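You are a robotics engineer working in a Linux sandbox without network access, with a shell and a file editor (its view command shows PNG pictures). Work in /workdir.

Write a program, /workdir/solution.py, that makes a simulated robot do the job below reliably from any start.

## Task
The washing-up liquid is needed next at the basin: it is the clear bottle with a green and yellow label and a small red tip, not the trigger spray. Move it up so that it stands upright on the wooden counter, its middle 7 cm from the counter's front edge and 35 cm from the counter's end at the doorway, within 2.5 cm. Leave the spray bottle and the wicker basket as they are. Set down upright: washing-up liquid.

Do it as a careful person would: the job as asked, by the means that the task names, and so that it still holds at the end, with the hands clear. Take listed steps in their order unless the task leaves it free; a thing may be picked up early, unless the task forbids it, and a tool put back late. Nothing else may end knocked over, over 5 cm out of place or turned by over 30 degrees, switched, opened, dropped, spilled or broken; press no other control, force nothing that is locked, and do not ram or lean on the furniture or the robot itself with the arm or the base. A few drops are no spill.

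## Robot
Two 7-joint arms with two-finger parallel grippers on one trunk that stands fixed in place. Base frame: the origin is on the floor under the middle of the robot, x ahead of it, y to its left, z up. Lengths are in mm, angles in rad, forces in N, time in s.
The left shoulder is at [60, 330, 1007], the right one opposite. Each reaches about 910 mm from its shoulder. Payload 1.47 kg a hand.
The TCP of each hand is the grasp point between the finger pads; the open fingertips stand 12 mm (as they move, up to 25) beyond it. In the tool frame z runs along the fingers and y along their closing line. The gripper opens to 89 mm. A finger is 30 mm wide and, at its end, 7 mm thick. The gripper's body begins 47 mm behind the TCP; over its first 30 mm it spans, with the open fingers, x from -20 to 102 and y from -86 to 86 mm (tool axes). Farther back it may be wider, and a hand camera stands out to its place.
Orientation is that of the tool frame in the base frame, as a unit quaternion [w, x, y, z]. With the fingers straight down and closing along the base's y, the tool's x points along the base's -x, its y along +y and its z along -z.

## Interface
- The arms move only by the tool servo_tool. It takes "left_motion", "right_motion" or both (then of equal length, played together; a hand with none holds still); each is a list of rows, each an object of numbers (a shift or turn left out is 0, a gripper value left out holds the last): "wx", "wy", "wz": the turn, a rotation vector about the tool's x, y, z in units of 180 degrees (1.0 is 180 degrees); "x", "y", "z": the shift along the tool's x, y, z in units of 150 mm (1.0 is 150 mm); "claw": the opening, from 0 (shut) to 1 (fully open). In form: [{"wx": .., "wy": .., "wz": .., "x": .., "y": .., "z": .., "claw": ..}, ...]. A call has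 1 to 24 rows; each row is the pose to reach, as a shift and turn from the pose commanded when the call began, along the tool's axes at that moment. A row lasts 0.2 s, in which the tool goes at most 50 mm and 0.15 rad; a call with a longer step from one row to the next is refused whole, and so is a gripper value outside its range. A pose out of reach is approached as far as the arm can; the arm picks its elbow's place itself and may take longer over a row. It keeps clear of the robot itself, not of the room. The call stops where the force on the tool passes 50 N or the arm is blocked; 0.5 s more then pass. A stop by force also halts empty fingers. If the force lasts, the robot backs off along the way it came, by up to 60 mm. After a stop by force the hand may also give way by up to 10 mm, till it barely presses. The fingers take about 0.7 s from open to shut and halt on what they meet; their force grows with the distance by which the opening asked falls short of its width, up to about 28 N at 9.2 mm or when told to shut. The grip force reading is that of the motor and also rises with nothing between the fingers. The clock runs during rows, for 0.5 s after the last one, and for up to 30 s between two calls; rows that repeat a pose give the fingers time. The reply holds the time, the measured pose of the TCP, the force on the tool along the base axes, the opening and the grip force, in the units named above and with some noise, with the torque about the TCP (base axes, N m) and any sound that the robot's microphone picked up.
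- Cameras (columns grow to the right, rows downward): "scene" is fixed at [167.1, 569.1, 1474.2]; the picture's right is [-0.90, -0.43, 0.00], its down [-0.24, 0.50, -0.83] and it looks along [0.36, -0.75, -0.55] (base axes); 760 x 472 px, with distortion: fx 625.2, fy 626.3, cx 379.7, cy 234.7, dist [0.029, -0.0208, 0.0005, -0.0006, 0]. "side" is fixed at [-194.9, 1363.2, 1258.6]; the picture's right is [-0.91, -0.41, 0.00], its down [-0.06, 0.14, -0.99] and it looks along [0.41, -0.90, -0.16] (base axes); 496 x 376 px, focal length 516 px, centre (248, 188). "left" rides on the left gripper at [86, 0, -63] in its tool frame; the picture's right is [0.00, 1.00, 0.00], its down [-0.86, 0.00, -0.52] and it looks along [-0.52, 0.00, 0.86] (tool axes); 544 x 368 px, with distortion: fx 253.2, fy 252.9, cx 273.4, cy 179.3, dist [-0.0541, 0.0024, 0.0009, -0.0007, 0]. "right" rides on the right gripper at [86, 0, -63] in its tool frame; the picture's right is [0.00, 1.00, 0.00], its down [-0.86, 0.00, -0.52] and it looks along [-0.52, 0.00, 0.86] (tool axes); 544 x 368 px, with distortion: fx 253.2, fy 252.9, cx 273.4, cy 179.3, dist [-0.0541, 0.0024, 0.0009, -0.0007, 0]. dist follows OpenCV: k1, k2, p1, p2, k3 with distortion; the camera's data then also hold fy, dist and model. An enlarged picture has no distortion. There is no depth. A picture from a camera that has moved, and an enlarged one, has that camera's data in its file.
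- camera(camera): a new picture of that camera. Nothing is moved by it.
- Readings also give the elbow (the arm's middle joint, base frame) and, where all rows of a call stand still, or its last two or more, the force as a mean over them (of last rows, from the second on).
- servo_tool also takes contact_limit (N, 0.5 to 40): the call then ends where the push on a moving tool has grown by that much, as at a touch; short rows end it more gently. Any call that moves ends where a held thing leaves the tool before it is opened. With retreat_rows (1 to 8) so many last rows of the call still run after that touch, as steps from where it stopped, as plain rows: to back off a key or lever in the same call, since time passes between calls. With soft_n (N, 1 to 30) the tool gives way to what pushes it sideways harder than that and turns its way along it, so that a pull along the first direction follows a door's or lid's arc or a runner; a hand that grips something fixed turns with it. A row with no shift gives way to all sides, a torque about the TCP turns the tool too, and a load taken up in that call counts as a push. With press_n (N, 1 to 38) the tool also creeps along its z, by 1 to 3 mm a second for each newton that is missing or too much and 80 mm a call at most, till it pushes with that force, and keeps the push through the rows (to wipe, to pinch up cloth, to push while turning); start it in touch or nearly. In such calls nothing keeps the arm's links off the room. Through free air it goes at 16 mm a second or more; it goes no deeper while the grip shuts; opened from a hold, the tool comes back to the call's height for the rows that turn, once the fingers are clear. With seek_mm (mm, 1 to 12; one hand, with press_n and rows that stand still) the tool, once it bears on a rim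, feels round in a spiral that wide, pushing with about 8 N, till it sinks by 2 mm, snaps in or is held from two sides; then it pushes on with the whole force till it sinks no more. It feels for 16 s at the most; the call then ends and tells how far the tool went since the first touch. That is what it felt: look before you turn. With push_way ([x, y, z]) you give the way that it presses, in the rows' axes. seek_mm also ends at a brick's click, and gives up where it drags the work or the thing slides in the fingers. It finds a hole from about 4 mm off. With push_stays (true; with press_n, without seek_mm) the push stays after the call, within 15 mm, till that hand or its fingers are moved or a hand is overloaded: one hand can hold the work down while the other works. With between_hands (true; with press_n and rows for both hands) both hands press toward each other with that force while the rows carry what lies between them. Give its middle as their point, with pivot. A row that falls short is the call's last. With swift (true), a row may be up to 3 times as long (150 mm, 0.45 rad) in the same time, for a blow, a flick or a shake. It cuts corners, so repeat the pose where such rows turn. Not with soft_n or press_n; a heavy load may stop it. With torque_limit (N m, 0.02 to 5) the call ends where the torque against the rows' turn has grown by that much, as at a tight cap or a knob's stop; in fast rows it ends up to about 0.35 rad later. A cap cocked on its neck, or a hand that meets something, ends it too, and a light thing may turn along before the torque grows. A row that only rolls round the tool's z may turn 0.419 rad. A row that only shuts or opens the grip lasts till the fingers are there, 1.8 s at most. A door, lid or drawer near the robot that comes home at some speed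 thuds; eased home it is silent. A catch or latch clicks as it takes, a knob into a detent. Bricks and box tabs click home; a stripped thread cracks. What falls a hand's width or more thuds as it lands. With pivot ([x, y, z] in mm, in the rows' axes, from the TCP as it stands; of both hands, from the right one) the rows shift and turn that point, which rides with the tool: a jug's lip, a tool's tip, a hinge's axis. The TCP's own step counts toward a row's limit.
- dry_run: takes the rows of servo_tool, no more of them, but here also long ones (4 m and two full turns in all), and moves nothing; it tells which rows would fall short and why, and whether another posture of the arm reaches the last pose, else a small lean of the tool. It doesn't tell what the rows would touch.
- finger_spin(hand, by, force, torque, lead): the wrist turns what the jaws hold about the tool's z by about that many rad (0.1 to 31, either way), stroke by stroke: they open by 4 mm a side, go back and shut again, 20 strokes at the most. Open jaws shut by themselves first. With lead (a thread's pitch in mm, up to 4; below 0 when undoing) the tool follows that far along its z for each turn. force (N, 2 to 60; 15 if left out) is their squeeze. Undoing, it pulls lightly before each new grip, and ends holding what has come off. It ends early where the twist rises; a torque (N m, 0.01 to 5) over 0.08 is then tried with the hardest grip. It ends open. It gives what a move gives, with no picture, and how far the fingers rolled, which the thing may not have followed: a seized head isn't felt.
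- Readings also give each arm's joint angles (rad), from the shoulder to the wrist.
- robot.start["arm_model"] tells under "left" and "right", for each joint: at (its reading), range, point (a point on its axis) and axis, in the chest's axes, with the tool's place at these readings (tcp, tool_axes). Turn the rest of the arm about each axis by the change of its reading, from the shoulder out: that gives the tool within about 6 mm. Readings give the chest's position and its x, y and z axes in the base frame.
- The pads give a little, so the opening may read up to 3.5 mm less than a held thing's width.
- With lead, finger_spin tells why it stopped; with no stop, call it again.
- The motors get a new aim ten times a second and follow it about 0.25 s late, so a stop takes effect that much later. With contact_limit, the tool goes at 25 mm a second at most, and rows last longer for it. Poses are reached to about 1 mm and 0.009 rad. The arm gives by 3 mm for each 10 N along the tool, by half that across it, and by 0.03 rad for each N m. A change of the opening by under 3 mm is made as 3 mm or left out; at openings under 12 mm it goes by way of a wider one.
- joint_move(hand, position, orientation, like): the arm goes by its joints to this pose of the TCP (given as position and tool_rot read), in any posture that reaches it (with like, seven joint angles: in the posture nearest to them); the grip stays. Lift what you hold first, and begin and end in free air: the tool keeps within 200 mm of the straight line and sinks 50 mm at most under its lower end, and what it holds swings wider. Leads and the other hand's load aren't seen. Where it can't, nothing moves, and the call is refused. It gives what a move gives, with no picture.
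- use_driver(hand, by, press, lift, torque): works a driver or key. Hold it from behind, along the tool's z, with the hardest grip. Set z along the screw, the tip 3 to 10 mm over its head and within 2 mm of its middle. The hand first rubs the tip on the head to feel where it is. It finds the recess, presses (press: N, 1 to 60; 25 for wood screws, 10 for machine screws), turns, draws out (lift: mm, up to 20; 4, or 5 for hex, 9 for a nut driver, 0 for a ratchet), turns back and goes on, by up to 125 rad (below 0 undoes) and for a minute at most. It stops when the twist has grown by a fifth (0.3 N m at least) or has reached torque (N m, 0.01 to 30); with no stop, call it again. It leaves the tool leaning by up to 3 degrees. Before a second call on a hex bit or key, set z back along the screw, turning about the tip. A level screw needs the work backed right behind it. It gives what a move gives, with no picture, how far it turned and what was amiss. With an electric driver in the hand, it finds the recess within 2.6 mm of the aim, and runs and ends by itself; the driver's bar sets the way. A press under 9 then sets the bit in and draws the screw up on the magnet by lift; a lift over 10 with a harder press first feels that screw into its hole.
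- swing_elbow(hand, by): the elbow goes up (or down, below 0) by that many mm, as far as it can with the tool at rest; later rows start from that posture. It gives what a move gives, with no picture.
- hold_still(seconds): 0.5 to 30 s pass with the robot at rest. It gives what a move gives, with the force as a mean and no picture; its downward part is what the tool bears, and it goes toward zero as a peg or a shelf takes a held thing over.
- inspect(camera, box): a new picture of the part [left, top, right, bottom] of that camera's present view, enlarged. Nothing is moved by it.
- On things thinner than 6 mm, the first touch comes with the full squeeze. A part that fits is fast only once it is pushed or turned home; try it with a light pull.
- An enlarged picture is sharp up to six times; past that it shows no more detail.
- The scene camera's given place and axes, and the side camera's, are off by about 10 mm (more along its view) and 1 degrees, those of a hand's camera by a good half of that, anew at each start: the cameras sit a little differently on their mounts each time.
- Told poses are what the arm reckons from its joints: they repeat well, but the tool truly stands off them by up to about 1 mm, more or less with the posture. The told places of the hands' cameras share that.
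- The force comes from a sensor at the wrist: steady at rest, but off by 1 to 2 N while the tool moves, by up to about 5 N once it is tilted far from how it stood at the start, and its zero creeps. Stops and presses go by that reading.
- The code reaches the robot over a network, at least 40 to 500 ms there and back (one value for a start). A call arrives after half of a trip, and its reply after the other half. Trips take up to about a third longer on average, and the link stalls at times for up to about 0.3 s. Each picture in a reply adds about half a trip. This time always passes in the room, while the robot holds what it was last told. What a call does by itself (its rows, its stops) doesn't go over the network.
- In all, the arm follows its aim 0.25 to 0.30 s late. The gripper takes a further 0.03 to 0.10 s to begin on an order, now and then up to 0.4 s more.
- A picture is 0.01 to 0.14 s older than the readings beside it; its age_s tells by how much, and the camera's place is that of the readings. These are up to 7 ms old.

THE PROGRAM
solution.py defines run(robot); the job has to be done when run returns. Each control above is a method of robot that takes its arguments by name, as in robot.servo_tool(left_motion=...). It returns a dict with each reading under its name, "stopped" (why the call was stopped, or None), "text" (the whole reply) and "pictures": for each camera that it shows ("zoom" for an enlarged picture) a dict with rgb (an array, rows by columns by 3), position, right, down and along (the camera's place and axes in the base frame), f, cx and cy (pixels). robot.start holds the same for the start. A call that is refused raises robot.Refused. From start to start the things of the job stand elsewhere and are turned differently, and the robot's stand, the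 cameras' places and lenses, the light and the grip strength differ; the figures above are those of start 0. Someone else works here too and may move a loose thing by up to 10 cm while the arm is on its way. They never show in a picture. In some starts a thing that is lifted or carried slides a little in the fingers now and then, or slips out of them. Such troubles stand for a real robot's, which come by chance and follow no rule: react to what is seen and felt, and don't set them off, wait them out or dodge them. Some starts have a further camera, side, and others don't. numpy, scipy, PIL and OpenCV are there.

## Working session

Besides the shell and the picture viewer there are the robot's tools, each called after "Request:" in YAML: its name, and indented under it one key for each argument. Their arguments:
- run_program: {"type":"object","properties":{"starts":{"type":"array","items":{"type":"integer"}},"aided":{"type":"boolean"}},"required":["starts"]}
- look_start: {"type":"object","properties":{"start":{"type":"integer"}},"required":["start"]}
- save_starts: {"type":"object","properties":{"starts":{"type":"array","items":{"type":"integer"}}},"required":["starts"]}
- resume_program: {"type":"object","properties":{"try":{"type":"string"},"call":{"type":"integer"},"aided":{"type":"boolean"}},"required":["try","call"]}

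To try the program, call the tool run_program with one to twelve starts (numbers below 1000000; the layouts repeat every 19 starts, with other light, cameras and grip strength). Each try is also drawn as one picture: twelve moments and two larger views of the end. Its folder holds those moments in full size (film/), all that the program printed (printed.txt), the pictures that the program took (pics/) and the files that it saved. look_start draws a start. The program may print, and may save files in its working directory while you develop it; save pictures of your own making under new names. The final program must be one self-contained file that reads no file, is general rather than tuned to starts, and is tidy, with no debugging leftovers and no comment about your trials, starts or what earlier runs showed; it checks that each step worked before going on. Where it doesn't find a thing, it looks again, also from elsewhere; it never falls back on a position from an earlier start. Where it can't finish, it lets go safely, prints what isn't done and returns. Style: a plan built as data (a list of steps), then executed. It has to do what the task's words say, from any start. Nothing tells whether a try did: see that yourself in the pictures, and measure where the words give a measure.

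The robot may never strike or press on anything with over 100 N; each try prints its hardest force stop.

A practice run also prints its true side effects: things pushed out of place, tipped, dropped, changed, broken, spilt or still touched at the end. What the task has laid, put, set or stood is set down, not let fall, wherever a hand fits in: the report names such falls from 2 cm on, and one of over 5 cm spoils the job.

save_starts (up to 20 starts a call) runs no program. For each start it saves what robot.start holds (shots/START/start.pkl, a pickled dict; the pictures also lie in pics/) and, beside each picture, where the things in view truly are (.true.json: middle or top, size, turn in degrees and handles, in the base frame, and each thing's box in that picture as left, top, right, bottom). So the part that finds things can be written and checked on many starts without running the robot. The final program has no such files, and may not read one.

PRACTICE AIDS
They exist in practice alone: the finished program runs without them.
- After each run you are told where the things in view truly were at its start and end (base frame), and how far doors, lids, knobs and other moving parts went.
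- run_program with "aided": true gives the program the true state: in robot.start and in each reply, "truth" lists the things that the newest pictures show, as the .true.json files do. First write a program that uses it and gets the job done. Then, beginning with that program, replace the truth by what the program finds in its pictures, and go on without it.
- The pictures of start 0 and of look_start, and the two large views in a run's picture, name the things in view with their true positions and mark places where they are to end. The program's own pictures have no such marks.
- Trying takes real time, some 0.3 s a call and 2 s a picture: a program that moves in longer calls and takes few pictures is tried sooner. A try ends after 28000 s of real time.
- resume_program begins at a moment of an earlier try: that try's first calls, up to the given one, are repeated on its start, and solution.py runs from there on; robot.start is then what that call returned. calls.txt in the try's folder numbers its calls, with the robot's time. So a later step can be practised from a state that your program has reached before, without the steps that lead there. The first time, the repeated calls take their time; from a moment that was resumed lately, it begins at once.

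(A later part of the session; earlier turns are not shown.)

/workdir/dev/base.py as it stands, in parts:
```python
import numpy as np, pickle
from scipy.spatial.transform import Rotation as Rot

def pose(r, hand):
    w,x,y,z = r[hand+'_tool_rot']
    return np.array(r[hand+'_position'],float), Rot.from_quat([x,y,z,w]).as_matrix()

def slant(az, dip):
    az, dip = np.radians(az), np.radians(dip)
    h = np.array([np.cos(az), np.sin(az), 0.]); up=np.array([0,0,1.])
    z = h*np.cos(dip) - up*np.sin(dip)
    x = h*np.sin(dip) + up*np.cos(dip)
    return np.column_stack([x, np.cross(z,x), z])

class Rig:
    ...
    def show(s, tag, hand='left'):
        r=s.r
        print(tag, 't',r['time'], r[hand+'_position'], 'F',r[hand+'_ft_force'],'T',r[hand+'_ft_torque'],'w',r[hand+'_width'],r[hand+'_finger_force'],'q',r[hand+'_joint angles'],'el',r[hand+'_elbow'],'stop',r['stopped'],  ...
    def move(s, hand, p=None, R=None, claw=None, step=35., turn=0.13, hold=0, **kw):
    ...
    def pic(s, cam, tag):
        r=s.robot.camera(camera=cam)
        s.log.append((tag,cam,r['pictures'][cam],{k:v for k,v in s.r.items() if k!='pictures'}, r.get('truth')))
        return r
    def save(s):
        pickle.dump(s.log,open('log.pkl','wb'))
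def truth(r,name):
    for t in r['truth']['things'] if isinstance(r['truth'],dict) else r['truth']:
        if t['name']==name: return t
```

View /workdir/pics/a.png

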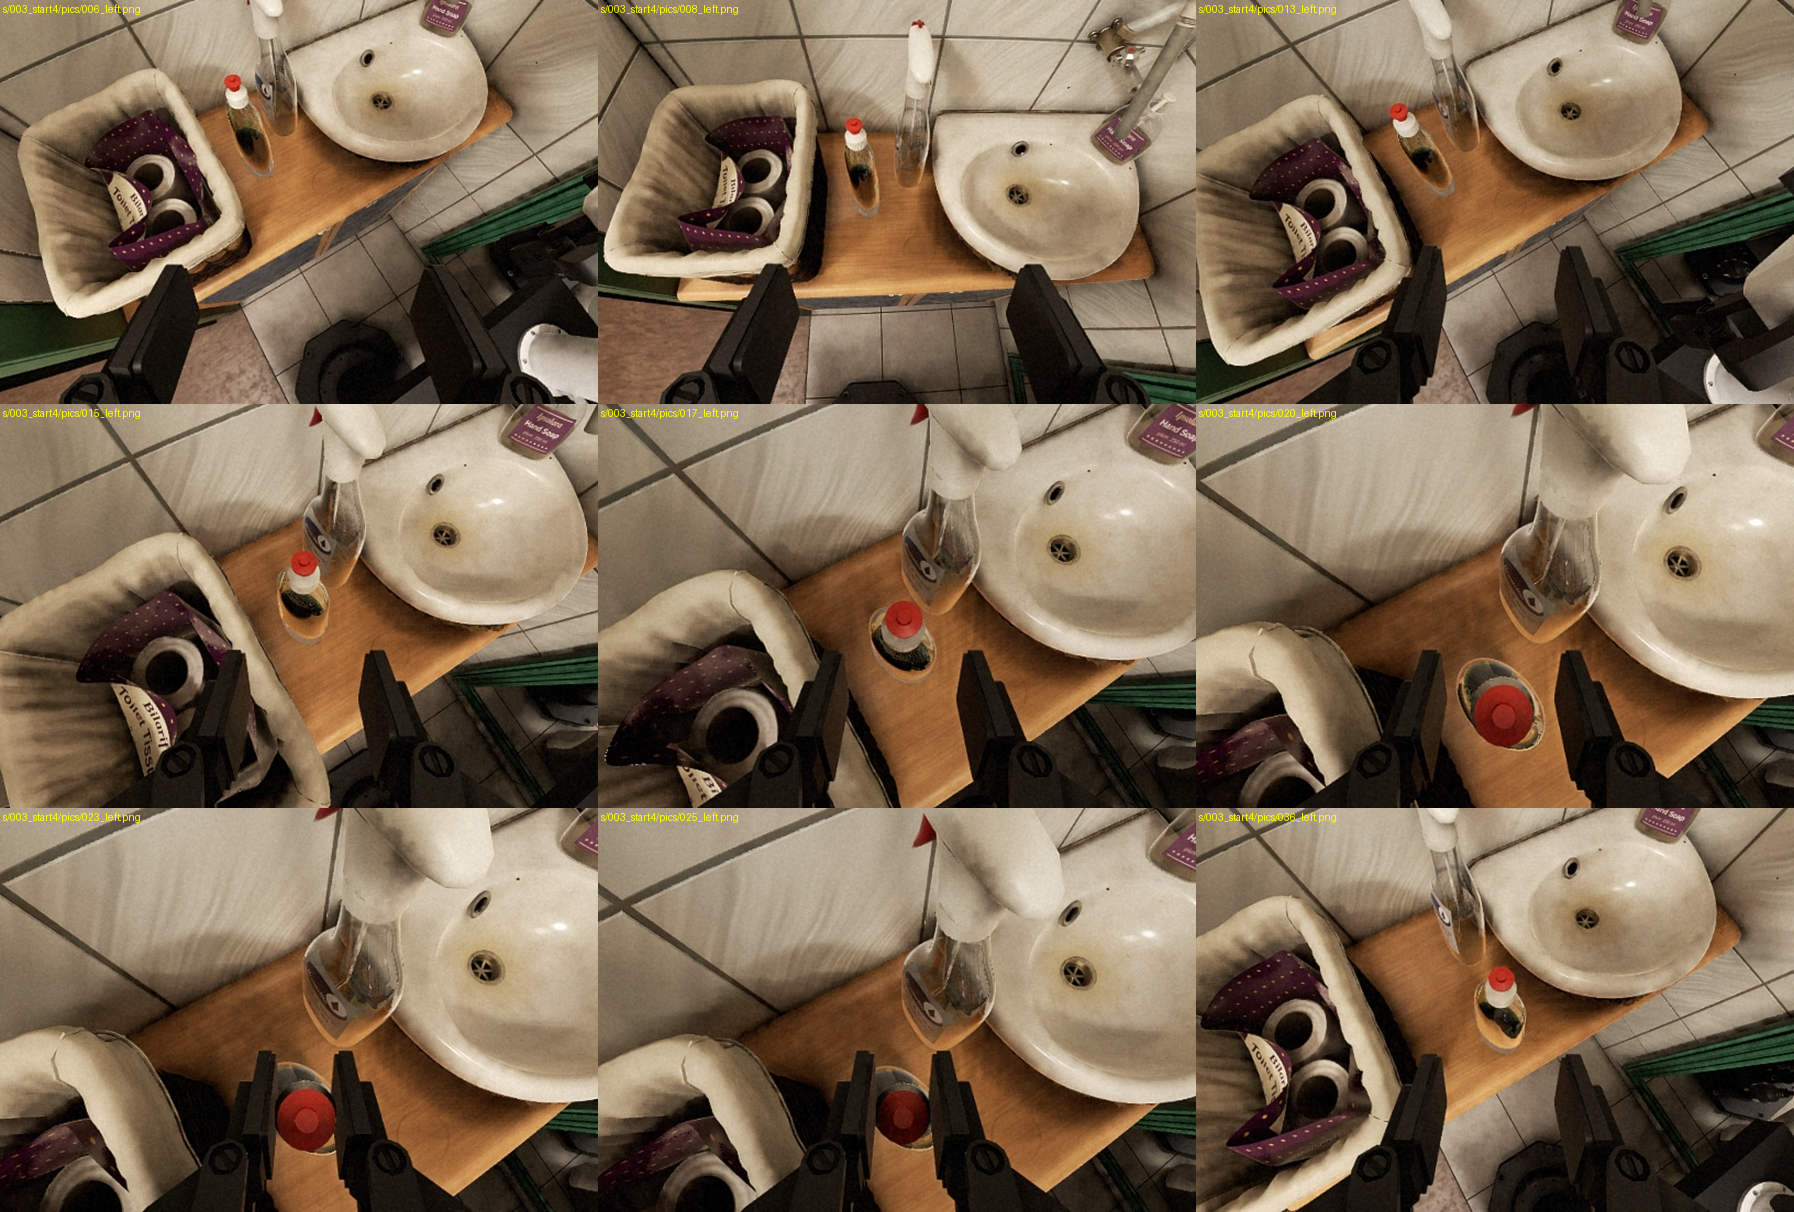

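```bash
cd /workdir; cat >> dev/base.py <<'E'

def fk(model, q):
    """returns joint points, tcp, R in chest frame"""
    Rm=np.eye(3); t=np.zeros(3); pts=[]
    for at,pt,ax,qi in zip(model['at'],model['point'],model['axis'],q):
        pt=np.array(pt); pts.append(Rm@pt+t)
        Rj=Rot.from_rotvec(np.array(ax)/np.linalg.norm(ax)*(qi-at)).as_matrix()
        t=t+Rm@(pt-Rj@pt); Rm=Rm@Rj
    return np.array(pts), Rm@np.array(model['tcp'])+t, Rm@np.array(model['tool_axes']).T
def quat(R):
    x,y,z,w=Rot.from_matrix(R).as_quat(); return [float(w),float(x),float(y),float(z)]
E
python3 - <<'E'
import sys; sys.path.insert(0,'dev')
from base import *
np.set_printoptions(precision=2,suppress=True,linewidth=150)
for s in range(20):
    d=pickle.load(open(f'shots/{s}/start.pkl','rb'))
    print(s,d['right_position'],d['right_joint angles'],d['right_elbow'],'| L',d['left_joint angles'],d['left_elbow'])
m=d['arm_model']['right']
for q in ([0,-0.6,0,2.0,0,1.5,-3.0],[0.1,-0.7,0,2.1,0,1.6,-3.0],[0.1,-0.8,0,2.3,0,1.6,-3.0],[0.1,-0.75,0,2.35,0,1.54,-3.0]):
    P,t,R=fk(m,q); print(q,P[3]+[0,0,1007],P[5]+[0,0,1007],t+[0,0,1007],R[:,2],R[:,0])
E
```

```text
0 [387.3, -253.1, 1078.9] [0.614, -0.508, -0.288, 2.173, -0.14, 1.459, -2.766] [-12.0, -398.9, 1286.9] | L [0.689, -0.302, -0.063, 1.941, -0.019, 1.501, -2.512] [33.1, 356.1, 1302.3]
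1 [356.0, -163.1, 1118.6] [0.942, -0.48, -0.311, 2.035, -0.141, 1.567, -2.477] [19.0, -413.2, 1290.1] | L [0.874, -0.442, -0.257, 2.049, -0.108, 1.52, -2.496] [20.0, 399.1, 1294.1]
2 [318.7, -228.8, 1180.7] [1.127, -0.677, -0.414, 1.93, -0.262, 1.836, -2.412] [16.0, -470.9, 1266.2] | L [0.682, -0.131, 0.04, 1.932, 0.005, 1.34, -2.421] [69.8, 320.0, 1304.3]
3 [359.3, -291.2, 1106.4] [1.299, -0.887, -0.667, 2.129, -0.508, 1.752, -2.405] [36.9, -532.0, 1223.9] | L [0.73, -0.037, 0.021, 1.525, 0.0, 1.653, -2.391] [90.9, 301.0, 1302.0]
4 [357.2, -160.9, 1123.2] [0.983, -0.471, -0.339, 2.011, -0.148, 1.581, -2.463] [25.0, -413.9, 1290.9] | L [1.126, -0.38, -0.419, 1.868, -0.152, 1.625, -2.416] [52.2, 397.1, 1297.0]
5 [328.6, -213.7, 1145.6] [1.124, -0.67, -0.428, 2.037, -0.265, 1.724, -2.402] [16.9, -469.7, 1265.9] | L [0.785, -0.253, -0.124, 1.831, -0.033, 1.564, -2.477] [48.1, 351.0, 1304.0]
6 [363.0, -285.9, 1119.9] [1.316, -0.853, -0.665, 2.075, -0.492, 1.77, -2.414] [42.0, -526.1, 1231.0] | L [0.723, -0.209, -0.051, 1.819, -0.01, 1.531, -2.468] [55.2, 338.0, 1304.0]
7 [331.6, -209.1, 1154.6] [1.136, -0.644, -0.431, 1.995, -0.258, 1.74, -2.403] [22.1, -463.9, 1270.0] | L [0.262, 0.012, 0.321, 1.567, -0.003, 1.562, -2.559] [107.1, 299.9, 1299.1]
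8 [344.6, -186.5, 1111.2] [1.105, -0.599, -0.435, 2.105, -0.239, 1.592, -2.405] [23.1, -451.9, 1276.1] | L [0.906, -0.314, -0.248, 1.785, -0.077, 1.662, -2.48] [44.2, 371.1, 1300.9]
9 [356.2, -295.6, 1145.1] [1.295, -0.838, -0.63, 2.004, -0.471, 1.838, -2.435] [38.1, -521.1, 1235.1] | L [0.775, -0.19, -0.094, 1.731, -0.017, 1.6, -2.461] [61.1, 337.2, 1304.9]
10 [309.6, -240.6, 1172.8] [0.953, -0.695, -0.328, 1.991, -0.215, 1.812, -2.496] [-12.9, -462.0, 1264.0] | L [0.621, -0.127, 0.059, 1.587, 0.007, 1.681, -2.457] [71.0, 319.0, 1304.1]
11 [339.1, -314.9, 1152.2] [1.248, -0.892, -0.588, 2.014, -0.473, 1.888, -2.452] [23.9, -530.0, 1225.0] | L [0.7, -0.211, 0.133, 1.662, 0.028, 1.693, -2.309] [46.7, 331.9, 1304.0]
12 [333.0, -206.4, 1139.2] [0.677, -0.572, -0.162, 2.056, -0.089, 1.653, -2.609] [-25.1, -409.0, 1280.9] | L [1.143, -0.452, -0.435, 1.909, -0.187, 1.644, -2.41] [45.0, 417.1, 1290.9]
13 [343.7, -187.7, 1142.8] [1.147, -0.585, -0.443, 1.997, -0.239, 1.677, -2.398] [30.0, -450.0, 1278.1] | L [0.857, -0.269, -0.185, 1.93, -0.049, 1.477, -2.459] [48.9, 356.9, 1302.8]
14 [321.7, -223.9, 1140.8] [1.108, -0.712, -0.421, 2.073, -0.274, 1.73, -2.403] [10.1, -478.9, 1260.1] | L [0.646, -0.262, 0.169, 1.808, 0.044, 1.593, -2.332] [33.8, 339.0, 1302.8]
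15 [329.4, -211.2, 1154.5] [1.134, -0.654, -0.429, 2.0, -0.26, 1.744, -2.403] [20.1, -467.0, 1269.0] | L [0.759, -0.166, -0.051, 1.904, -0.009, 1.401, -2.431] [64.9, 329.1, 1305.2]
16 [406.9, -220.3, 1080.2] [1.361, -0.607, -0.766, 2.077, -0.408, 1.532, -2.433] [67.1, -470.9, 1268.9] | L [0.871, -0.326, -0.22, 1.92, -0.07, 1.539, -2.478] [40.0, 371.9, 1301.0]
17 [393.3, -243.2, 1108.7] [1.223, -0.62, -0.663, 2.04, -0.365, 1.611, -2.501] [44.1, -468.9, 1270.1] | L [0.644, -0.18, 0.044, 1.892, 0.007, 1.428, -2.456] [58.0, 328.8, 1305.0]
18 [325.5, -217.8, 1146.9] [1.121, -0.686, -0.424, 2.04, -0.267, 1.735, -2.403] [15.2, -473.2, 1263.9] | L [0.405, 0.105, 0.267, 1.569, -0.028, 1.47, -2.468] [128.9, 284.8, 1293.1]
19 [349.7, -175.7, 1183.1] [0.96, -0.454, -0.316, 1.82, -0.14, 1.754, -2.494] [24.7, -408.0, 1292.0] | L [0.923, -0.281, -0.248, 1.834, -0.068, 1.58, -2.457] [51.1, 363.9, 1303.2]
[0, -0.6, 0, 2.0, 0, 1.5, -3.0] [ -62.1  -329.95 1278.41] [ 262.22 -330.06 1413.03] [ 395.06 -330.06 1191.61] [ 0.24  0.   -0.97] [-0.96  0.14 -0.24]
[0.1, -0.7, 0, 2.1, 0, 1.6, -3.0] [ -87.85 -344.79 1264.87] [ 234.86 -312.52 1399.48] [ 344.38 -301.52 1165.91] [ 0.14  0.01 -0.99] [-0.99  0.04 -0.14]
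[0.1, -0.8, 0, 2.3, 0, 1.6, -3.0] [-112.73 -347.28 1248.75] [ 221.74 -313.83 1350.31] [ 307.52 -305.21 1106.92] [ 0.04  0.   -1.  ] [-1.    0.04 -0.04]
[0.1, -0.75, 0, 2.35, 0, 1.54, -3.0] [-100.49 -346.06 1257.12] [ 242.4  -311.76 1324.62] [ 318.42 -304.12 1077.97] [ 0.  0. -1.] [-1.    0.04 -0.  ]
```

```bash
cd /workdir; python3 - <<'E'
import sys; sys.path.insert(0,'dev')
from base import *
np.set_printoptions(precision=0,suppress=True,linewidth=170)
qt=np.array([0.15,-0.65,0,2.2,0,1.59,-2.9])
for s in range(20):
    d=pickle.load(open(f'shots/{s}/start.pkl','rb'))
    m=d['arm_model']['right']; q0=np.array(m['at'])
    T=[];E=[];W=[]
    for a in np.linspace(0,1,21):
        P,t,R=fk(m,q0+(qt-q0)*a); T.append(t+[0,0,1007]);E.append(P[3]+[0,0,1007]);W.append(P[5])
    T,E,W=map(np.array,(T,E,W))
    print(s,T[0],T.min(0),T.max(0),T[-1],'el',E[0],E[:,1].min().round(),E[-1],'wr',W[0,1].round(),W[:,1].min().round())
E
cat > dev/e2.py <<'E'
def run(robot):
    g=Rig(robot)
    hist=[]
    def tr(tag):
        o=[]
        for n in ('washing-up liquid bottle','washing-up liquid cap','glass cleaner spray','lined wicker basket'):
            t=truth(g.r,n); o.append(t and (t['centre'],t['yaw'],t['tilt']))
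        print('   ',tag,o)
    bask=np.array(truth(robot.start,'lined wicker basket')['centre'])
    end=bask[1]+146
    tr('start')
    qt=[0.15,-0.65,0,2.2,0,1.59,-2.9]
    _,t,R=fk(robot.start['arm_model']['right'],qt)
    g.r=robot.joint_move(hand='right',position=list(map(float,t+np.array(robot.start['chest position']))),orientation=quat(R),like=qt)
    g.show('park','right')
    p,_=pose(g.r,'left')
    g.move('left',[350,p[1]-20,1220]); g.show('up')
    g.move('left',None,slant(-15,90),turn=0.4); g.show('roll')
    g.move('left',[410,end-230,1220],slant(0,35),claw=0.55); g.show('v1'); g.pic('left','v1'); tr('v1')
    g.move('left',[450,end-320,1200],slant(-15,35)); g.show('v2'); g.pic('left','v2'); tr('v2')
    R=slant(-30,42)
    cap=np.array(truth(g.r,'washing-up liquid cap')['centre'])
    g.move('left',cap-R[:,2]*150,R); g.show('pre'); g.pic('left','pre'); tr('pre')
    cap=np.array(truth(g.r,'washing-up liquid cap')['centre'])
    g.move('left',cap-R[:,2]*70,R); g.show('pre2'); g.pic('left','pre2'); tr('pre2')
    T=np.array(truth(g.r,'washing-up liquid cap')['centre'])
    T=T-R[:,2]*3+[0,0,-6]
    g.move('left',T,R,contact_limit=4); g.show('at'); g.pic('left','at'); tr('at')
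    g.move('left',claw=0,hold=3); g.show('shut'); g.pic('left','shut'); tr('shut')
    g.move('left',T+[0,0,18],R,step=5,hold=2); g.show('lift'); g.pic('left','lift'); tr('lift')
    g.move('left',[590,T[1],T[2]+18],R,step=10,hold=2); g.show('out'); tr('out')
    g.move('left',[548,end-349,T[2]+18],R,step=10,hold=2); g.show('over'); g.pic('left','over'); tr('over')
    g.move('left',[548,end-349,T[2]-5],R,step=2,contact_limit=3); g.show('down'); tr('down')
    g.move('left',claw=0.55,hold=3); g.show('open'); tr('open')
    p,_=pose(g.r,'left')
    g.move('left',p-R[:,2]*120,R); g.show('back'); g.pic('left','back'); tr('back')
    print(g.r['text'][-200:])
    g.save()
E
cat dev/base.py dev/e2.py > solution.py
```

```text
0 [ 387. -253. 1079.] [ 338. -288. 1079.] [ 387. -253. 1110.] [ 338. -288. 1110.] el [ -12. -399. 1288.] -399.0 [ -74. -350. 1272.] wr -281.0 -300.0
1 [ 356. -163. 1118.] [ 339. -288. 1110.] [ 356. -163. 1119.] [ 339. -288. 1110.] el [  20. -413. 1290.] -413.0 [ -74. -350. 1272.] wr -210.0 -299.0
2 [ 319. -229. 1181.] [ 319. -288. 1110.] [ 339. -229. 1181.] [ 339. -288. 1110.] el [  16. -471. 1266.] -471.0 [ -74. -350. 1272.] wr -279.0 -299.0
3 [ 359. -291. 1106.] [ 328. -298. 1106.] [ 359. -288. 1132.] [ 339. -288. 1110.] el [  37. -532. 1224.] -532.0 [ -74. -350. 1272.] wr -342.0 -344.0
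4 [ 357. -161. 1123.] [ 339. -288. 1110.] [ 358. -161. 1123.] [ 339. -288. 1110.] el [  25. -414. 1290.] -414.0 [ -74. -350. 1272.] wr -208.0 -299.0
5 [ 329. -213. 1146.] [ 328. -288. 1110.] [ 339. -213. 1146.] [ 339. -288. 1110.] el [  17. -470. 1266.] -470.0 [ -74. -350. 1272.] wr -264.0 -299.0
6 [ 363. -286. 1120.] [ 330. -293. 1110.] [ 363. -286. 1139.] [ 338. -288. 1110.] el [  43. -526. 1231.] -526.0 [ -74. -350. 1272.] wr -338.0 -340.0
7 [ 332. -209. 1154.] [ 331. -288. 1110.] [ 339. -209. 1154.] [ 339. -288. 1110.] el [  22. -464. 1270.] -464.0 [ -74. -350. 1272.] wr -260.0 -299.0
8 [ 345. -187. 1111.] [ 338. -288. 1110.] [ 345. -187. 1116.] [ 338. -288. 1110.] el [  23. -452. 1276.] -452.0 [ -74. -350. 1272.] wr -238.0 -299.0
9 [ 356. -295. 1145.] [ 327. -297. 1110.] [ 356. -287. 1154.] [ 339. -288. 1110.] el [  38. -521. 1235.] -521.0 [ -74. -350. 1272.] wr -345.0 -345.0
10 [ 310. -240. 1173.] [ 310. -288. 1110.] [ 338. -240. 1173.] [ 338. -288. 1110.] el [ -13. -462. 1264.] -462.0 [ -74. -350. 1272.] wr -286.0 -299.0
11 [ 339. -315. 1152.] [ 317. -315. 1110.] [ 339. -287. 1159.] [ 339. -288. 1110.] el [  24. -530. 1225.] -530.0 [ -74. -350. 1272.] wr -364.0 -364.0
12 [ 333. -206. 1139.] [ 333. -288. 1110.] [ 339. -206. 1139.] [ 338. -288. 1110.] el [ -25. -409. 1281.] -409.0 [ -74. -350. 1272.] wr -245.0 -299.0
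13 [ 344. -188. 1143.] [ 339. -288. 1110.] [ 344. -188. 1143.] [ 339. -288. 1110.] el [  30. -450. 1278.] -450.0 [ -74. -350. 1272.] wr -239.0 -299.0
14 [ 322. -224. 1141.] [ 322. -288. 1110.] [ 339. -224. 1141.] [ 339. -288. 1110.] el [  10. -479. 1260.] -479.0 [ -74. -350. 1272.] wr -275.0 -299.0
15 [ 330. -211. 1155.] [ 329. -288. 1110.] [ 339. -211. 1155.] [ 339. -288. 1110.] el [  20. -466. 1268.] -466.0 [ -74. -350. 1272.] wr -262.0 -299.0
16 [ 407. -220. 1080.] [ 339. -288. 1080.] [ 407. -220. 1116.] [ 339. -288. 1110.] el [  67. -471. 1269.] -471.0 [ -74. -350. 1272.] wr -269.0 -308.0
17 [ 394. -243. 1109.] [ 338. -288. 1109.] [ 394. -243. 1124.] [ 338. -288. 1110.] el [  44. -469. 1270.] -469.0 [ -74. -350. 1272.] wr -289.0 -309.0
18 [ 326. -218. 1147.] [ 325. -288. 1110.] [ 339. -218. 1147.] [ 339. -288. 1110.] el [  15. -473. 1264.] -473.0 [ -74. -350. 1272.] wr -269.0 -299.0
19 [ 350. -176. 1183.] [ 339. -288. 1110.] [ 350. -176. 1183.] [ 339. -288. 1110.] el [  25. -408. 1292.] -408.0 [ -74. -350. 1272.] wr -222.0 -299.0
```

Request:
run_program:
  starts: [4,1,3]
  aided: true

```text
start 4: the program ran to its end; ended at 30 s after 24 calls; force stops 0; side effects: none; picture: runs/004_start4/film.png
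truly, at the start (base frame, mm): washing-up liquid bottle middle [641.0, -31.0, 944.0], turned 15.0 degrees; vanity top top [630.0, 50.0, 848.0], turned 180.0 degrees; thin toilet roll middle [567.0, 124.0, 908.0], turned -130.0 degrees; lined wicker basket middle [607.0, 124.0, 948.0], turned 180.0 degrees; purple toilet roll pack middle [607.0, 121.0, 928.0]; washing-up liquid cap middle [641.0, -31.0, 1047.0], turned 15.0 degrees; thin toilet roll middle [647.0, 124.0, 908.0], turned 180.0 degrees; red spray trigger middle [753.0, -110.0, 1068.0], turned to -0.0 degrees (shut 0.0, open 22.0); glass cleaner spray middle [713.0, -110.0, 978.0], turned 180.0 degrees; heater cord middle [204.0, -498.0, 1340.0]
truly, at the end (base frame, mm): washing-up liquid bottle middle [546.0, -89.0, 944.0], turned 12.0 degrees; vanity top top [630.0, 50.0, 848.0], turned 180.0 degrees; washing-up liquid cap middle [546.0, -89.0, 1047.0], turned 12.0 degrees; lined wicker basket middle [607.0, 124.0, 948.0], turned 180.0 degrees; purple toilet roll pack middle [607.0, 121.0, 928.0]; thin toilet roll middle [567.0, 124.0, 908.0], turned -130.0 degrees; red spray trigger middle [753.0, -110.0, 1068.0], turned to -0.0 degrees (shut 0.0, open 22.0); thin toilet roll middle [647.0, 124.0, 908.0], turned 180.0 degrees; glass cleaner spray middle [713.0, -110.0, 978.0], turned 180.0 degrees; heater cord middle [204.0, -498.0, 1340.0]; blue tap lever middle [749.0, -354.0, 1248.0], turned to 0.0 degrees (shut 0.0, open 90.0)
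truly, parts that move: red spray trigger turns from 0 (shut) to 22 (open) degrees: -0 at the start, -0 to -0 on the way, -0 at the end; blue tap lever turns from 0 (shut) to 90 (open) degrees: 0 at the start, 0 to 0 on the way, 0 at the end; hot tap knob turns from 0 (shut) to 90 (open) degrees: 0 at the start, 0 to 0 on the way, 0 at the end; hand soap pump slides from 0 (shut) to 12 (open) mm: -0 at the start, -0 to -0 on the way, -0 at the end
stop None []
    shut [([641.0, -32.0, 945.0], 12.0, 2), ([642.0, -30.0, 1048.0], 12.0, 2), ([713.0, -110.0, 978.0], 180.0, 0), ([607.0, 124.0, 948.0], 180.0, 0)]
lift t 19.4 [638.5, -30.8, 1058.0] F [-0.4, 0.1, -1.8] T [0.03, 0.0, -0.01] w 25.3 28.0 q [0.726, 0.225, -0.175, 1.902, 0.049, 0.182, 0.009] el [153.0, 260.1, 1280.9] stop None []
    lift [([638.0, -37.0, 957.0], 11.0, 3), ([642.0, -32.0, 1060.0], 12.0, 3), ([713.0, -110.0, 978.0], 180.0, 0), ([607.0, 124.0, 948.0], 180.0, 0)]
out t 21.5 [590.0, -30.2, 1060.8] F [0.0, 0.0, -2.0] T [0.02, 0.01, -0.02] w 25.3 28.2 q [0.85, 0.091, -0.267, 2.061, -0.183, 0.161, 0.239] el [121.1, 281.0, 1293.8] stop None []
    out [([590.0, -35.0, 960.0], 11.0, 3), ([593.0, -32.0, 1063.0], 12.0, 3), ([713.0, -110.0, 978.0], 180.0, 0), ([607.0, 124.0, 948.0], 180.0, 0)]
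over t 23.9 [547.6, -78.8, 1060.7] F [-0.2, -0.2, -1.9] T [0.05, 0.01, 0.01] w 25.3 27.7 q [0.972, 0.084, -0.295, 2.047, -0.489, 0.211, 0.602] el [114.2, 277.0, 1295.0] stop None []
    over [([548.0, -84.0, 960.0], 11.0, 3), ([551.0, -80.0, 1063.0], 12.0, 3), ([713.0, -110.0, 978.0], 180.0, 0), ([607.0, 124.0, 948.0], 180.0, 0)]
down t 26.9 [548.0, -79.5, 1045.9] F [-0.5, -0.3, 0.3] T [-0.01, -0.03, 0.0] w 25.3 28.5 q [0.979, 0.105, -0.312, 2.063, -0.559, 0.171, 0.675] el [118.0, 272.1, 1292.9] stop stopped in row 11 (left hand): the force on the tool changed by as much as was asked; the commanded pose now lies on the row's line, as far along as the tool got []
    down [([548.0, -85.0, 945.0], 12.0, 3), ([551.0, -81.0, 1048.0], 12.0, 3), ([713.0, -110.0, 978.0], 180.0, 0), ([607.0, 124.0, 948.0], 180.0, 0)]
open t 28.7 [548.0, -79.5, 1045.9] F [-0.1, 0.0, 0.2] T [0.01, 0.02, 0.0] w 49.2 0.0 q [0.981, 0.105, -0.312, 2.063, -0.559, 0.171, 0.675] el [118.0, 272.1, 1292.9] stop None []
    open [([546.0, -89.0, 944.0], 12.0, 0), ([546.0, -89.0, 1047.0], 12.0, 0), ([713.0, -110.0, 978.0], 180.0, 0), ([607.0, 124.0, 948.0], 180.0, 0)]
back t 30.2 [470.6, -35.0, 1125.8] F [-0.3, -0.2, 0.3] T [0.04, 0.01, 0.02] w 49.2 0.0 q [1.011, -0.272, -0.246, 2.22, -0.604, 0.419, 0.682] el [55.0, 361.9, 1303.1] stop None []
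    back [([546.0, -89.0, 944.0], 12.0, 0), ([546.0, -89.0, 1047.0], 12.0, 0), ([713.0, -110.0, 978.0], 180.0, 0), ([607.0, 124.0, 948.0], 180.0, 0)]
elbow: [-72.9, -353.0, 1272.0]
left joints allow a turn about the tool's z of: [4.014, -3.665]
chest position: [0.2, 0.1, 1007.0]
chest axes: [[1.0, 0.0001, 0.0], [-0.0001, 1.0, 0.0], [0.0, 0.0, 1.0]]

start 1: the program ran to its end; ended at 38 s after 24 calls; force stops 0; side effects: none; picture: runs/004_start1/film.png
truly, at the start (base frame, mm): washing-up liquid bottle middle [648.0, -26.0, 944.0], turned -116.0 degrees; thin toilet roll middle [567.0, 124.0, 908.0], turned -130.0 degrees; lined wicker basket middle [607.0, 124.0, 948.0], turned 180.0 degrees; purple toilet roll pack middle [607.0, 121.0, 928.0]; washing-up liquid cap middle [648.0, -26.0, 1047.0], turned -116.0 degrees; thin toilet roll middle [647.0, 124.0, 908.0], turned 180.0 degrees; glass cleaner spray middle [713.0, -110.0, 978.0], turned 180.0 degrees; heater cord middle [204.0, -498.0, 1340.0]; hot tap knob middle [726.0, -383.0, 1096.0], turned to 0.0 degrees (shut 0.0, open 90.0)
truly, at the end (base frame, mm): washing-up liquid bottle middle [550.0, -78.0, 944.0], turned -113.0 degrees; vanity top top [630.0, 50.0, 848.0], turned 180.0 degrees; washing-up liquid cap middle [550.0, -78.0, 1047.0], turned -113.0 degrees; lined wicker basket middle [607.0, 124.0, 948.0], turned 180.0 degrees; purple toilet roll pack middle [607.0, 121.0, 928.0]; thin toilet roll middle [567.0, 124.0, 908.0], turned -130.0 degrees; thin toilet roll middle [647.0, 124.0, 908.0], turned 180.0 degrees; heater cord middle [204.0, -498.0, 1340.0]; glass cleaner spray middle [713.0, -110.0, 978.0], turned 180.0 degrees; hot tap knob middle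 [726.0, -383.0, 1096.0], turned to 0.0 degrees (shut 0.0, open 90.0); hand soap pump middle [703.0, -478.0, 1039.0], slid to -0.0 (shut 0.0, open 12.0)
truly, parts that move: hot tap knob turns from 0 (shut) to 90 (open) degrees: 0 at the start, 0 to 0 on the way, 0 at the end; hand soap pump slides from 0 (shut) to 12 (open) mm: -0 at the start, -0 to -0 on the way, -0 at the end; red spray trigger turns from 0 (shut) to 22 (open) degrees: -0 at the start, -0 to -0 on the way, -0 at the end
.0, 944.0], -113.0, 1), ([645.0, -25.0, 1047.0], -113.0, 1), ([713.0, -110.0, 978.0], 180.0, 0), ([607.0, 124.0, 948.0], 180.0, 0)]
lift t 24.4 [646.8, -24.3, 1056.0] F [-0.1, 0.0, -2.9] T [-0.05, -0.09, 0.0] w 24.4 24.7 q [0.504, 0.236, 0.038, 1.883, -0.082, 0.194, 0.087] el [164.1, 270.1, 1280.2] stop None []
    lift [([646.0, -23.0, 952.0], -113.0, 1), ([646.0, -24.0, 1055.0], -113.0, 0), ([713.0, -110.0, 978.0], 180.0, 0), ([607.0, 124.0, 948.0], 180.0, 0)]
out t 27.3 [589.8, -25.4, 1060.8] F [-0.1, 0.2, -2.8] T [-0.07, -0.08, -0.03] w 24.4 24.8 q [0.602, 0.08, -0.024, 2.068, -0.255, 0.166, 0.286] el [123.2, 288.0, 1295.1] stop None []
    out [([590.0, -24.0, 957.0], -113.0, 1), ([589.0, -25.0, 1060.0], -113.0, 1), ([713.0, -110.0, 978.0], 180.0, 0), ([607.0, 124.0, 948.0], 180.0, 0)]
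over t 29.9 [548.1, -78.5, 1060.7] F [0.1, 0.2, -2.8] T [-0.06, -0.06, -0.03] w 24.4 25.2 q [0.719, 0.08, -0.04, 2.044, -0.56, 0.215, 0.658] el [119.0, 281.9, 1295.2] stop None []
    over [([549.0, -78.0, 957.0], -113.0, 1), ([547.0, -79.0, 1060.0], -113.0, 1), ([713.0, -110.0, 978.0], 180.0, 0), ([607.0, 124.0, 948.0], 180.0, 0)]
down t 33.2 [548.3, -79.3, 1047.9] F [0.2, 0.2, -0.4] T [-0.05, -0.06, 0.0] w 24.4 24.5 q [0.724, 0.098, -0.052, 2.056, -0.614, 0.185, 0.709] el [123.1, 278.1, 1292.9] stop stopped in row 10 (left hand): the force on the tool changed by as much as was asked; the commanded pose now lies on the row's line, as far along as the tool got []
    down [([549.0, -79.0, 944.0], -113.0, 1), ([547.0, -79.0, 1047.0], -113.0, 1), ([713.0, -110.0, 978.0], 180.0, 0), ([607.0, 124.0, 948.0], 180.0, 0)]
open t 35.1 [548.3, -79.3, 1047.9] F [-0.2, -0.1, -0.5] T [-0.03, -0.09, 0.02] w 48.5 0.0 q [0.724, 0.098, -0.052, 2.056, -0.613, 0.185, 0.709] el [123.1, 278.1, 1292.9] stop None []
    open [([550.0, -78.0, 944.0], -113.0, 0), ([550.0, -78.0, 1047.0], -113.0, 0), ([713.0, -110.0, 978.0], 180.0, 0), ([607.0, 124.0, 948.0], 180.0, 0)]
back t 36.9 [470.3, -34.6, 1128.0] F [0.0, 0.0, -0.8] T [-0.05, -0.09, 0.0] w 48.5 0.0 q [0.763, -0.269, -0.017, 2.227, -0.454, 0.394, 0.572] el [40.9, 349.0, 1303.0] stop None []
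    back [([550.0, -78.0, 944.0], -113.0, 0), ([550.0, -78.0, 1047.0], -113.0, 0), ([713.0, -110.0, 978.0], 180.0, 0), ([607.0, 124.0, 948.0], 180.0, 0)]
elbow: [-73.1, -353.8, 1272.1]
left joints allow a turn about the tool's z of: [3.84, -3.491]
chest position: [0.0, -0.0, 1006.9]
chest axes: [[1.0, 0.0001, 0.0], [-0.0001, 1.0, 0.0], [0.0, 0.0, 1.0]]

start 3: the program ran to its end; ended at 35 s after 24 calls; force stops 0; side effects: none; picture: runs/004_start3/film.png
truly, at the start (base frame, mm): washing-up liquid bottle middle [637.0, -133.0, 944.0], turned 165.0 degrees; vanity top top [630.0, -50.0, 848.0], turned 180.0 degrees; thin toilet roll middle [567.0, 24.0, 908.0], turned -130.0 degrees; lined wicker basket middle [607.0, 24.0, 948.0], turned 180.0 degrees; washing-up liquid cap middle [637.0, -133.0, 1047.0], turned 165.0 degrees; purple toilet roll pack middle [607.0, 21.0, 928.0]; thin toilet roll middle [647.0, 24.0, 908.0], turned 180.0 degrees; hot tap knob middle [726.0, -483.0, 1096.0], turned to 0.0 degrees (shut 0.0, open 90.0); glass cleaner spray middle [713.0, -210.0, 978.0], turned 180.0 degrees; heater cord middle [204.0, -598.0, 1340.0]
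truly, at the end (base frame, mm): washing-up liquid bottle middle [547.0, -184.0, 944.0], turned 165.0 degrees; vanity top top [630.0, -50.0, 848.0], turned 180.0 degrees; washing-up liquid cap middle [547.0, -184.0, 1047.0], turned 165.0 degrees; lined wicker basket middle [607.0, 24.0, 948.0], turned 180.0 degrees; purple toilet roll pack middle [607.0, 21.0, 928.0]; thin toilet roll middle [567.0, 24.0, 908.0], turned -130.0 degrees; thin toilet roll middle [647.0, 24.0, 908.0], turned 180.0 degrees; glass cleaner spray middle [713.0, -210.0, 978.0], turned 180.0 degrees; heater cord middle [204.0, -598.0, 1340.0]; hot tap knob middle [726.0, -483.0, 1096.0], turned to 0.0 degrees (shut 0.0, open 90.0)
truly, parts that move: hot tap knob turns from 0 (shut) to 90 (open) degrees: 0 at the start, 0 to 0 on the way, 0 at the end; red spray trigger turns from 0 (shut) to 22 (open) degrees: -0 at the start, -0 to -0 on the way, -0 at the end; hand soap pump slides from 0 (shut) to 12 (open) mm: -0 at the start, -0 to -0 on the way, -0 at the end
0, -135.0, 944.0], 165.0, 1), ([637.0, -133.0, 1047.0], 165.0, 1), ([713.0, -210.0, 978.0], 180.0, 0), ([607.0, 24.0, 948.0], 180.0, 0)]
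lift t 22.8 [635.5, -132.4, 1059.6] F [0.1, -0.3, -2.9] T [-0.01, -0.08, 0.04] w 24.9 27.8 q [0.609, 0.412, 0.08, 1.607, -0.454, 0.318, 0.515] el [193.1, 232.1, 1254.1] stop None []
    lift [([636.0, -136.0, 960.0], 165.0, 1), ([637.0, -134.0, 1063.0], 165.0, 1), ([713.0, -210.0, 978.0], 180.0, 0), ([607.0, 24.0, 948.0], 180.0, 0)]
out t 25.2 [590.4, -131.7, 1061.3] F [0.2, -0.4, -2.8] T [0.0, -0.05, 0.05] w 24.9 27.9 q [0.681, 0.295, 0.038, 1.761, -0.534, 0.297, 0.635] el [164.1, 242.9, 1272.1] stop None []
    out [([591.0, -135.0, 961.0], 165.0, 1), ([592.0, -133.0, 1064.0], 165.0, 1), ([713.0, -210.0, 978.0], 180.0, 0), ([607.0, 24.0, 948.0], 180.0, 0)]
over t 27.7 [547.7, -179.1, 1061.3] F [0.3, -0.3, -2.9] T [-0.01, -0.05, 0.04] w 24.9 28.1 q [0.822, 0.309, 0.002, 1.719, -0.658, 0.372, 0.831] el [155.0, 228.0, 1270.1] stop None []
    over [([548.0, -182.0, 961.0], 165.0, 1), ([550.0, -180.0, 1064.0], 165.0, 1), ([713.0, -210.0, 978.0], 180.0, 0), ([607.0, 24.0, 948.0], 180.0, 0)]
down t 31.2 [547.8, -179.2, 1044.3] F [0.1, -0.3, -0.3] T [0.0, -0.03, 0.02] w 24.9 28.5 q [0.831, 0.325, -0.017, 1.742, -0.696, 0.332, 0.869] el [157.0, 225.1, 1267.9] stop stopped in row 12 (left hand): the force on the tool changed by as much as was asked; the commanded pose now lies on the row's line, as far along as the tool got []
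    down [([548.0, -182.0, 944.0], 165.0, 1), ([550.0, -180.0, 1047.0], 165.0, 1), ([713.0, -210.0, 978.0], 180.0, 0), ([607.0, 24.0, 948.0], 180.0, 0)]
open t 33.0 [547.8, -179.2, 1044.3] F [0.3, -0.4, -0.4] T [0.0, -0.01, 0.04] w 48.8 0.0 q [0.833, 0.325, -0.017, 1.742, -0.696, 0.333, 0.871] el [157.0, 225.1, 1267.9] stop None []
    open [([547.0, -184.0, 944.0], 165.0, 0), ([547.0, -184.0, 1047.0], 165.0, 0), ([713.0, -210.0, 978.0], 180.0, 0), ([607.0, 24.0, 948.0], 180.0, 0)]
back t 34.7 [470.5, -133.9, 1124.4] F [0.0, -0.2, -0.4] T [-0.02, -0.05, 0.03] w 48.8 0.1 q [0.85, -0.017, 0.038, 1.955, -0.616, 0.476, 0.81] el [90.1, 292.7, 1301.0] stop None []
    back [([547.0, -184.0, 944.0], 165.0, 0), ([547.0, -184.0, 1047.0], 165.0, 0), ([713.0, -210.0, 978.0], 180.0, 0), ([607.0, 24.0, 948.0], 180.0, 0)]

right_elbow: [-73.1, -351.9, 1271.9]
left joints allow a turn about the tool's z of: [3.84, -2.269]
chest position: [0.0, -0.0, 1007.1]
chest axes: [[1.0, 0.0, 0.0], [0.0, 1.0, 0.0], [0.0, 0.0, 1.0]]
```

```bash
cd /workdir; for s in 4 1 3; do grep -A1 -E '^(park|at|shut) ' runs/004_start$s/printed.txt | grep -v '^--' | cut -c1-130; done
python3 - <<'E'
import re
s=open('dev/base.py').read()
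s=s.replace("import numpy as np, pickle\n","import numpy as np, pickle\nimport builtins\ndef print(*a):\n    builtins.print(*a,file=open('log.txt','a'))\n",1)
open('dev/base.py','w').write(s)
E
cat > dev/e3.py <<'E'
def run(robot):
    g=Rig(robot)
    bask=np.array(truth(robot.start,'lined wicker basket')['centre'])
    end=bask[1]+146
    qt=[0.15,-0.65,0,2.2,0,1.59,-2.9]
    _,t,R=fk(robot.start['arm_model']['right'],qt)
    g.r=robot.joint_move(hand='right',position=list(map(float,t+np.array(robot.start['chest position']))),orientation=quat(R),like=qt)
    p,_=pose(g.r,'left')
    g.move('left',[350,p[1]-20,1220]); g.show('up')
    g.move('left',None,slant(-15,90),turn=0.4); g.show('roll')
    g.move('left',[410,end-230,1220],slant(0,35),claw=0.55); g.show('v1')
    g.move('left',[450,end-320,1200],slant(-15,35)); g.show('v2')
    g.move('left',[440,end-320,1100],slant(-5,10),claw=1); g.show('v3'); g.pic('left','v3')
    g.move('left',[440,end-320,1010],slant(-5,-10)); g.show('v4'); r=g.pic('left','v4')
    c=r['pictures']['left']; cap=np.array(truth(g.r,'washing-up liquid cap')['centre'])
    d=cap-[0,0,25]-c['position']; u=c['cx']+c['f']*(d@c['right'])/(d@c['along']); v=c['cy']+c['f']*(d@c['down'])/(d@c['along'])
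    z=robot.inspect(camera='left',box=[int(u-70),int(max(0,v-60)),int(u+70),int(v+70)])
    print(z['text'],{k:(v if k!='rgb' else v.shape) for k,v in z['pictures']['zoom'].items()})
    g.log.append(('zoom','left',z['pictures']['zoom'],None,z.get('truth')))
    robot.camera(camera='side')
    z=robot.inspect(camera='side',box=[150,100,330,250])
    g.save()
E
cat dev/base.py dev/e3.py > solution.py
```

```text
park t 1.8 [338.9, -287.8, 1110.1] F [-0.1, -0.1, 0.1] T [0.01, -0.01, 0.01] w 88.8 0.0 q [0.166, -0.649, -0.012, 2.199, -0.005, 1
up t 3.1 [349.6, 111.5, 1220.1] F [0.0, -0.3, 0.1] T [0.05, 0.0, 0.0] w 88.8 0.0 q [1.143, -0.281, -0.374, 1.566, -0.105, 1.841, -
at t 15.5 [638.5, -30.3, 1042.1] F [-0.2, 0.3, 0.4] T [0.0, 0.03, -0.03] w 48.8 0.1 q [0.74, 0.244, -0.188, 1.923, 0.03, 0.148, 0.
    at [([641.0, -31.0, 944.0], 15.0, 0), ([641.0, -31.0, 1047.0], 15.0, 0), ([713.0, -110.0, 978.0], 180.0, 0), ([607.0, 124.0, 9
shut t 17.4 [639.5, -29.0, 1045.4] F [0.0, 0.7, 3.0] T [0.21, -0.22, 0.03] w 25.3 28.2 q [0.749, 0.241, -0.202, 1.923, 0.012, 0.14
    shut [([641.0, -32.0, 945.0], 12.0, 2), ([642.0, -30.0, 1048.0], 12.0, 2), ([713.0, -110.0, 978.0], 180.0, 0), ([607.0, 124.0,
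park t 1.8 [338.4, -288.2, 1110.1] F [-0.3, -0.3, 0.5] T [0.04, -0.05, 0.0] w 88.8 0.0 q [0.169, -0.648, -0.012, 2.197, -0.009, 1.
up t 3.5 [349.8, 131.1, 1219.9] F [0.0, -0.1, -0.2] T [0.0, -0.01, 0.0] w 88.8 0.1 q [0.894, -0.305, -0.215, 1.604, -0.066, 1.836,
at t 19.3 [645.6, -24.6, 1042.7] F [-0.2, 0.2, -0.6] T [-0.07, -0.08, -0.01] w 48.8 0.0 q [0.515, 0.248, 0.024, 1.911, -0.096, 0.1
    at [([648.0, -26.0, 944.0], -116.0, 0), ([648.0, -26.0, 1047.0], -116.0, 0), ([713.0, -110.0, 978.0], 180.0, 0), ([607.0, 124.
shut t 22.0 [645.6, -25.0, 1047.9] F [0.1, -0.1, 3.8] T [-0.16, 0.01, -0.01] w 24.4 24.7 q [0.515, 0.243, 0.024, 1.913, -0.098, 0.
    shut [([647.0, -25.0, 944.0], -113.0, 1), ([645.0, -25.0, 1047.0], -113.0, 1), ([713.0, -110.0, 978.0], 180.0, 0), ([607.0, 12
park t 2.1 [338.7, -287.9, 1109.6] F [-0.2, 0.2, 0.6] T [-0.03, -0.03, -0.01] w 88.7 0.2 q [0.161, -0.648, -0.007, 2.199, -0.003, 
up t 3.5 [349.6, 1.2, 1220.1] F [-0.1, 0.0, -0.5] T [0.01, -0.02, 0.0] w 88.7 0.0 q [0.771, 0.002, 0.079, 1.297, -0.002, 1.843, -2
at t 18.1 [635.2, -132.0, 1043.1] F [0.2, -0.1, -0.9] T [-0.05, -0.06, 0.03] w 48.8 0.1 q [0.625, 0.426, 0.056, 1.63, -0.478, 0.28
    at [([637.0, -133.0, 944.0], 165.0, 0), ([637.0, -133.0, 1047.0], 165.0, 0), ([713.0, -210.0, 978.0], 180.0, 0), ([607.0, 24.0
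shut t 20.4 [634.8, -132.0, 1044.3] F [0.0, -0.3, 1.5] T [0.03, -0.12, 0.04] w 24.9 28.2 q [0.623, 0.424, 0.058, 1.634, -0.48, 0.2
    shut [([635.0, -135.0, 944.0], 165.0, 1), ([637.0, -133.0, 1047.0], 165.0, 1), ([713.0, -210.0, 978.0], 180.0, 0), ([607.0, 24
```

Request:
run_program:
  starts: [0]
  aided: true

```text
start 0: the program ran to its end; ended at 13 s after 12 calls; force stops 0; side effects: none; picture: runs/005_start0/film.png
truly, at the start (base frame, mm): washing-up liquid bottle middle [614.0, -46.0, 944.0], turned 84.0 degrees; vanity top top [630.0, 50.0, 848.0], turned -180.0 degrees; lined wicker basket middle [607.0, 124.0, 948.0], turned -180.0 degrees; washing-up liquid cap middle [614.0, -46.0, 1047.0], turned 84.0 degrees; purple toilet roll pack middle [607.0, 122.0, 928.0]; thin toilet roll middle [647.0, 124.0, 908.0], turned 180.0 degrees; hot tap knob middle [726.0, -383.0, 1096.0], turned to 0.0 degrees (shut 0.0, open 90.0); red spray trigger middle [753.0, -110.0, 1068.0], turned to -0.0 degrees (shut 0.0, open 22.0); glass cleaner spray middle [714.0, -110.0, 978.0], turned -180.0 degrees; heater cord middle [204.0, -498.0, 1340.0]; blue tap lever middle [749.0, -354.0, 1248.0], turned to 0.0 degrees (shut 0.0, open 90.0); hand soap bottle middle [708.0, -485.0, 963.0], turned -149.0 degrees
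truly, at the end (base frame, mm): washing-up liquid bottle middle [614.0, -46.0, 944.0], turned 84.0 degrees; vanity top top [630.0, 50.0, 848.0], turned -180.0 degrees; washing-up liquid cap middle [614.0, -46.0, 1047.0], turned 84.0 degrees; lined wicker basket middle [607.0, 124.0, 948.0], turned -180.0 degrees; purple toilet roll pack middle [607.0, 122.0, 928.0]; thin toilet roll middle [647.0, 124.0, 908.0], turned 180.0 degrees; glass cleaner spray middle [714.0, -110.0, 978.0], turned -180.0 degrees; red spray trigger middle [753.0, -110.0, 1068.0], turned to -0.0 degrees (shut 0.0, open 22.0); heater cord middle [204.0, -498.0, 1340.0]; hot tap knob middle [726.0, -383.0, 1096.0], turned to 0.0 degrees (shut 0.0, open 90.0); hand soap pump middle [704.0, -478.0, 1039.0], slid to -0.0 (shut 0.0, open 12.0); blue tap lever middle [749.0, -354.0, 1248.0], turned to 0.0 degrees (shut 0.0, open 90.0)
truly, parts that move: hot tap knob turns from 0 (shut) to 90 (open) degrees: 0 at the start, 0 to 0 on the way, 0 at the end; red spray trigger turns from 0 (shut) to 22 (open) degrees: -0 at the start, -0 to -0 on the way, -0 at the end; blue tap lever turns from 0 (shut) to 90 (open) degrees: 0 at the start, 0 to 0 on the way, 0 at the end; hand soap pump slides from 0 (shut) to 12 (open) mm: -0 at the start, -0 to -0 on the way, -0 at the end
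```

```bash
cd /workdir; cut -c1-420 runs/005_start0/log.txt | tail -4; ls runs/005_start0/pics/*.png | tail -6; cd runs/005_start0/pics; python3 - <<'E'
from PIL import Image
import glob
fs=sorted(glob.glob('*.png'))[4:]
ims=[Image.open(f) for f in fs]; print([(f,i.size) for f,i in zip(fs,ims)])
S=Image.new('RGB',(1700,1200))
S.paste(ims[0],(0,0));S.paste(ims[1],(0,370));S.paste(ims[2],(550,0));S.paste(ims[4].resize((550,458)),(0,740))
S.crop((0,0,550+ims[2].width,1200)).save('/workdir/pics/a.png')
E
```

```text
v2 t 8.5 [449.5, -50.6, 1200.2] F [-0.1, 0.0, 0.1] T [-0.01, 0.01, 0.0] w 48.8 0.0 q [0.225, -0.351, 0.581, 2.068, -0.536, 0.595, 0.929] el [-3.9, 315.0, 1296.9] stop None []
v3 t 10.1 [440.5, -50.4, 1099.8] F [-0.1, -0.2, 0.1] T [-0.01, 0.0, 0.0] w 88.8 0.0 q [-0.424, -0.756, 1.196, 2.327, -1.312, 0.312, 2.117] el [-90.2, 208.1, 1233.0] stop None []
v4 t 12.1 [440.2, -50.0, 1010.1] F [0.2, -0.3, 0.6] T [0.0, 0.08, 0.03] w 88.8 0.0 q [0.096, 0.374, 1.131, 2.447, -2.232, 1.74, 2.519] el [183.0, 270.8, 1272.0] stop None []
2.82 times; it has an f, cx and cy of its own {'position': array([ 363.2,  -43. , 1084.1]), 'right': array([-0.0897, -0.9959,  0.0019]), 'down': array([-0.362 ,  0.0308, -0.9317]), 'along': array([ 0.9278, -0.0843, -0.3632]), 'f': 713.0, 'cx': 327.5, 'cy': 266.9, 'age_s': 0.04, 'rgb': (371, 544, 3)}
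runs/005_start0/pics/000_side.png
runs/005_start0/pics/008_left.png
runs/005_start0/pics/011_left.png
runs/005_start0/pics/012_zoom.png
runs/005_start0/pics/013_side.png
runs/005_start0/pics/014_zoom.png
[('008_left.png', (544, 368)), ('011_left.png', (544, 368)), ('012_zoom.png', (544, 371)), ('013_side.png', (496, 376)), ('014_zoom.png', (496, 376))]
```

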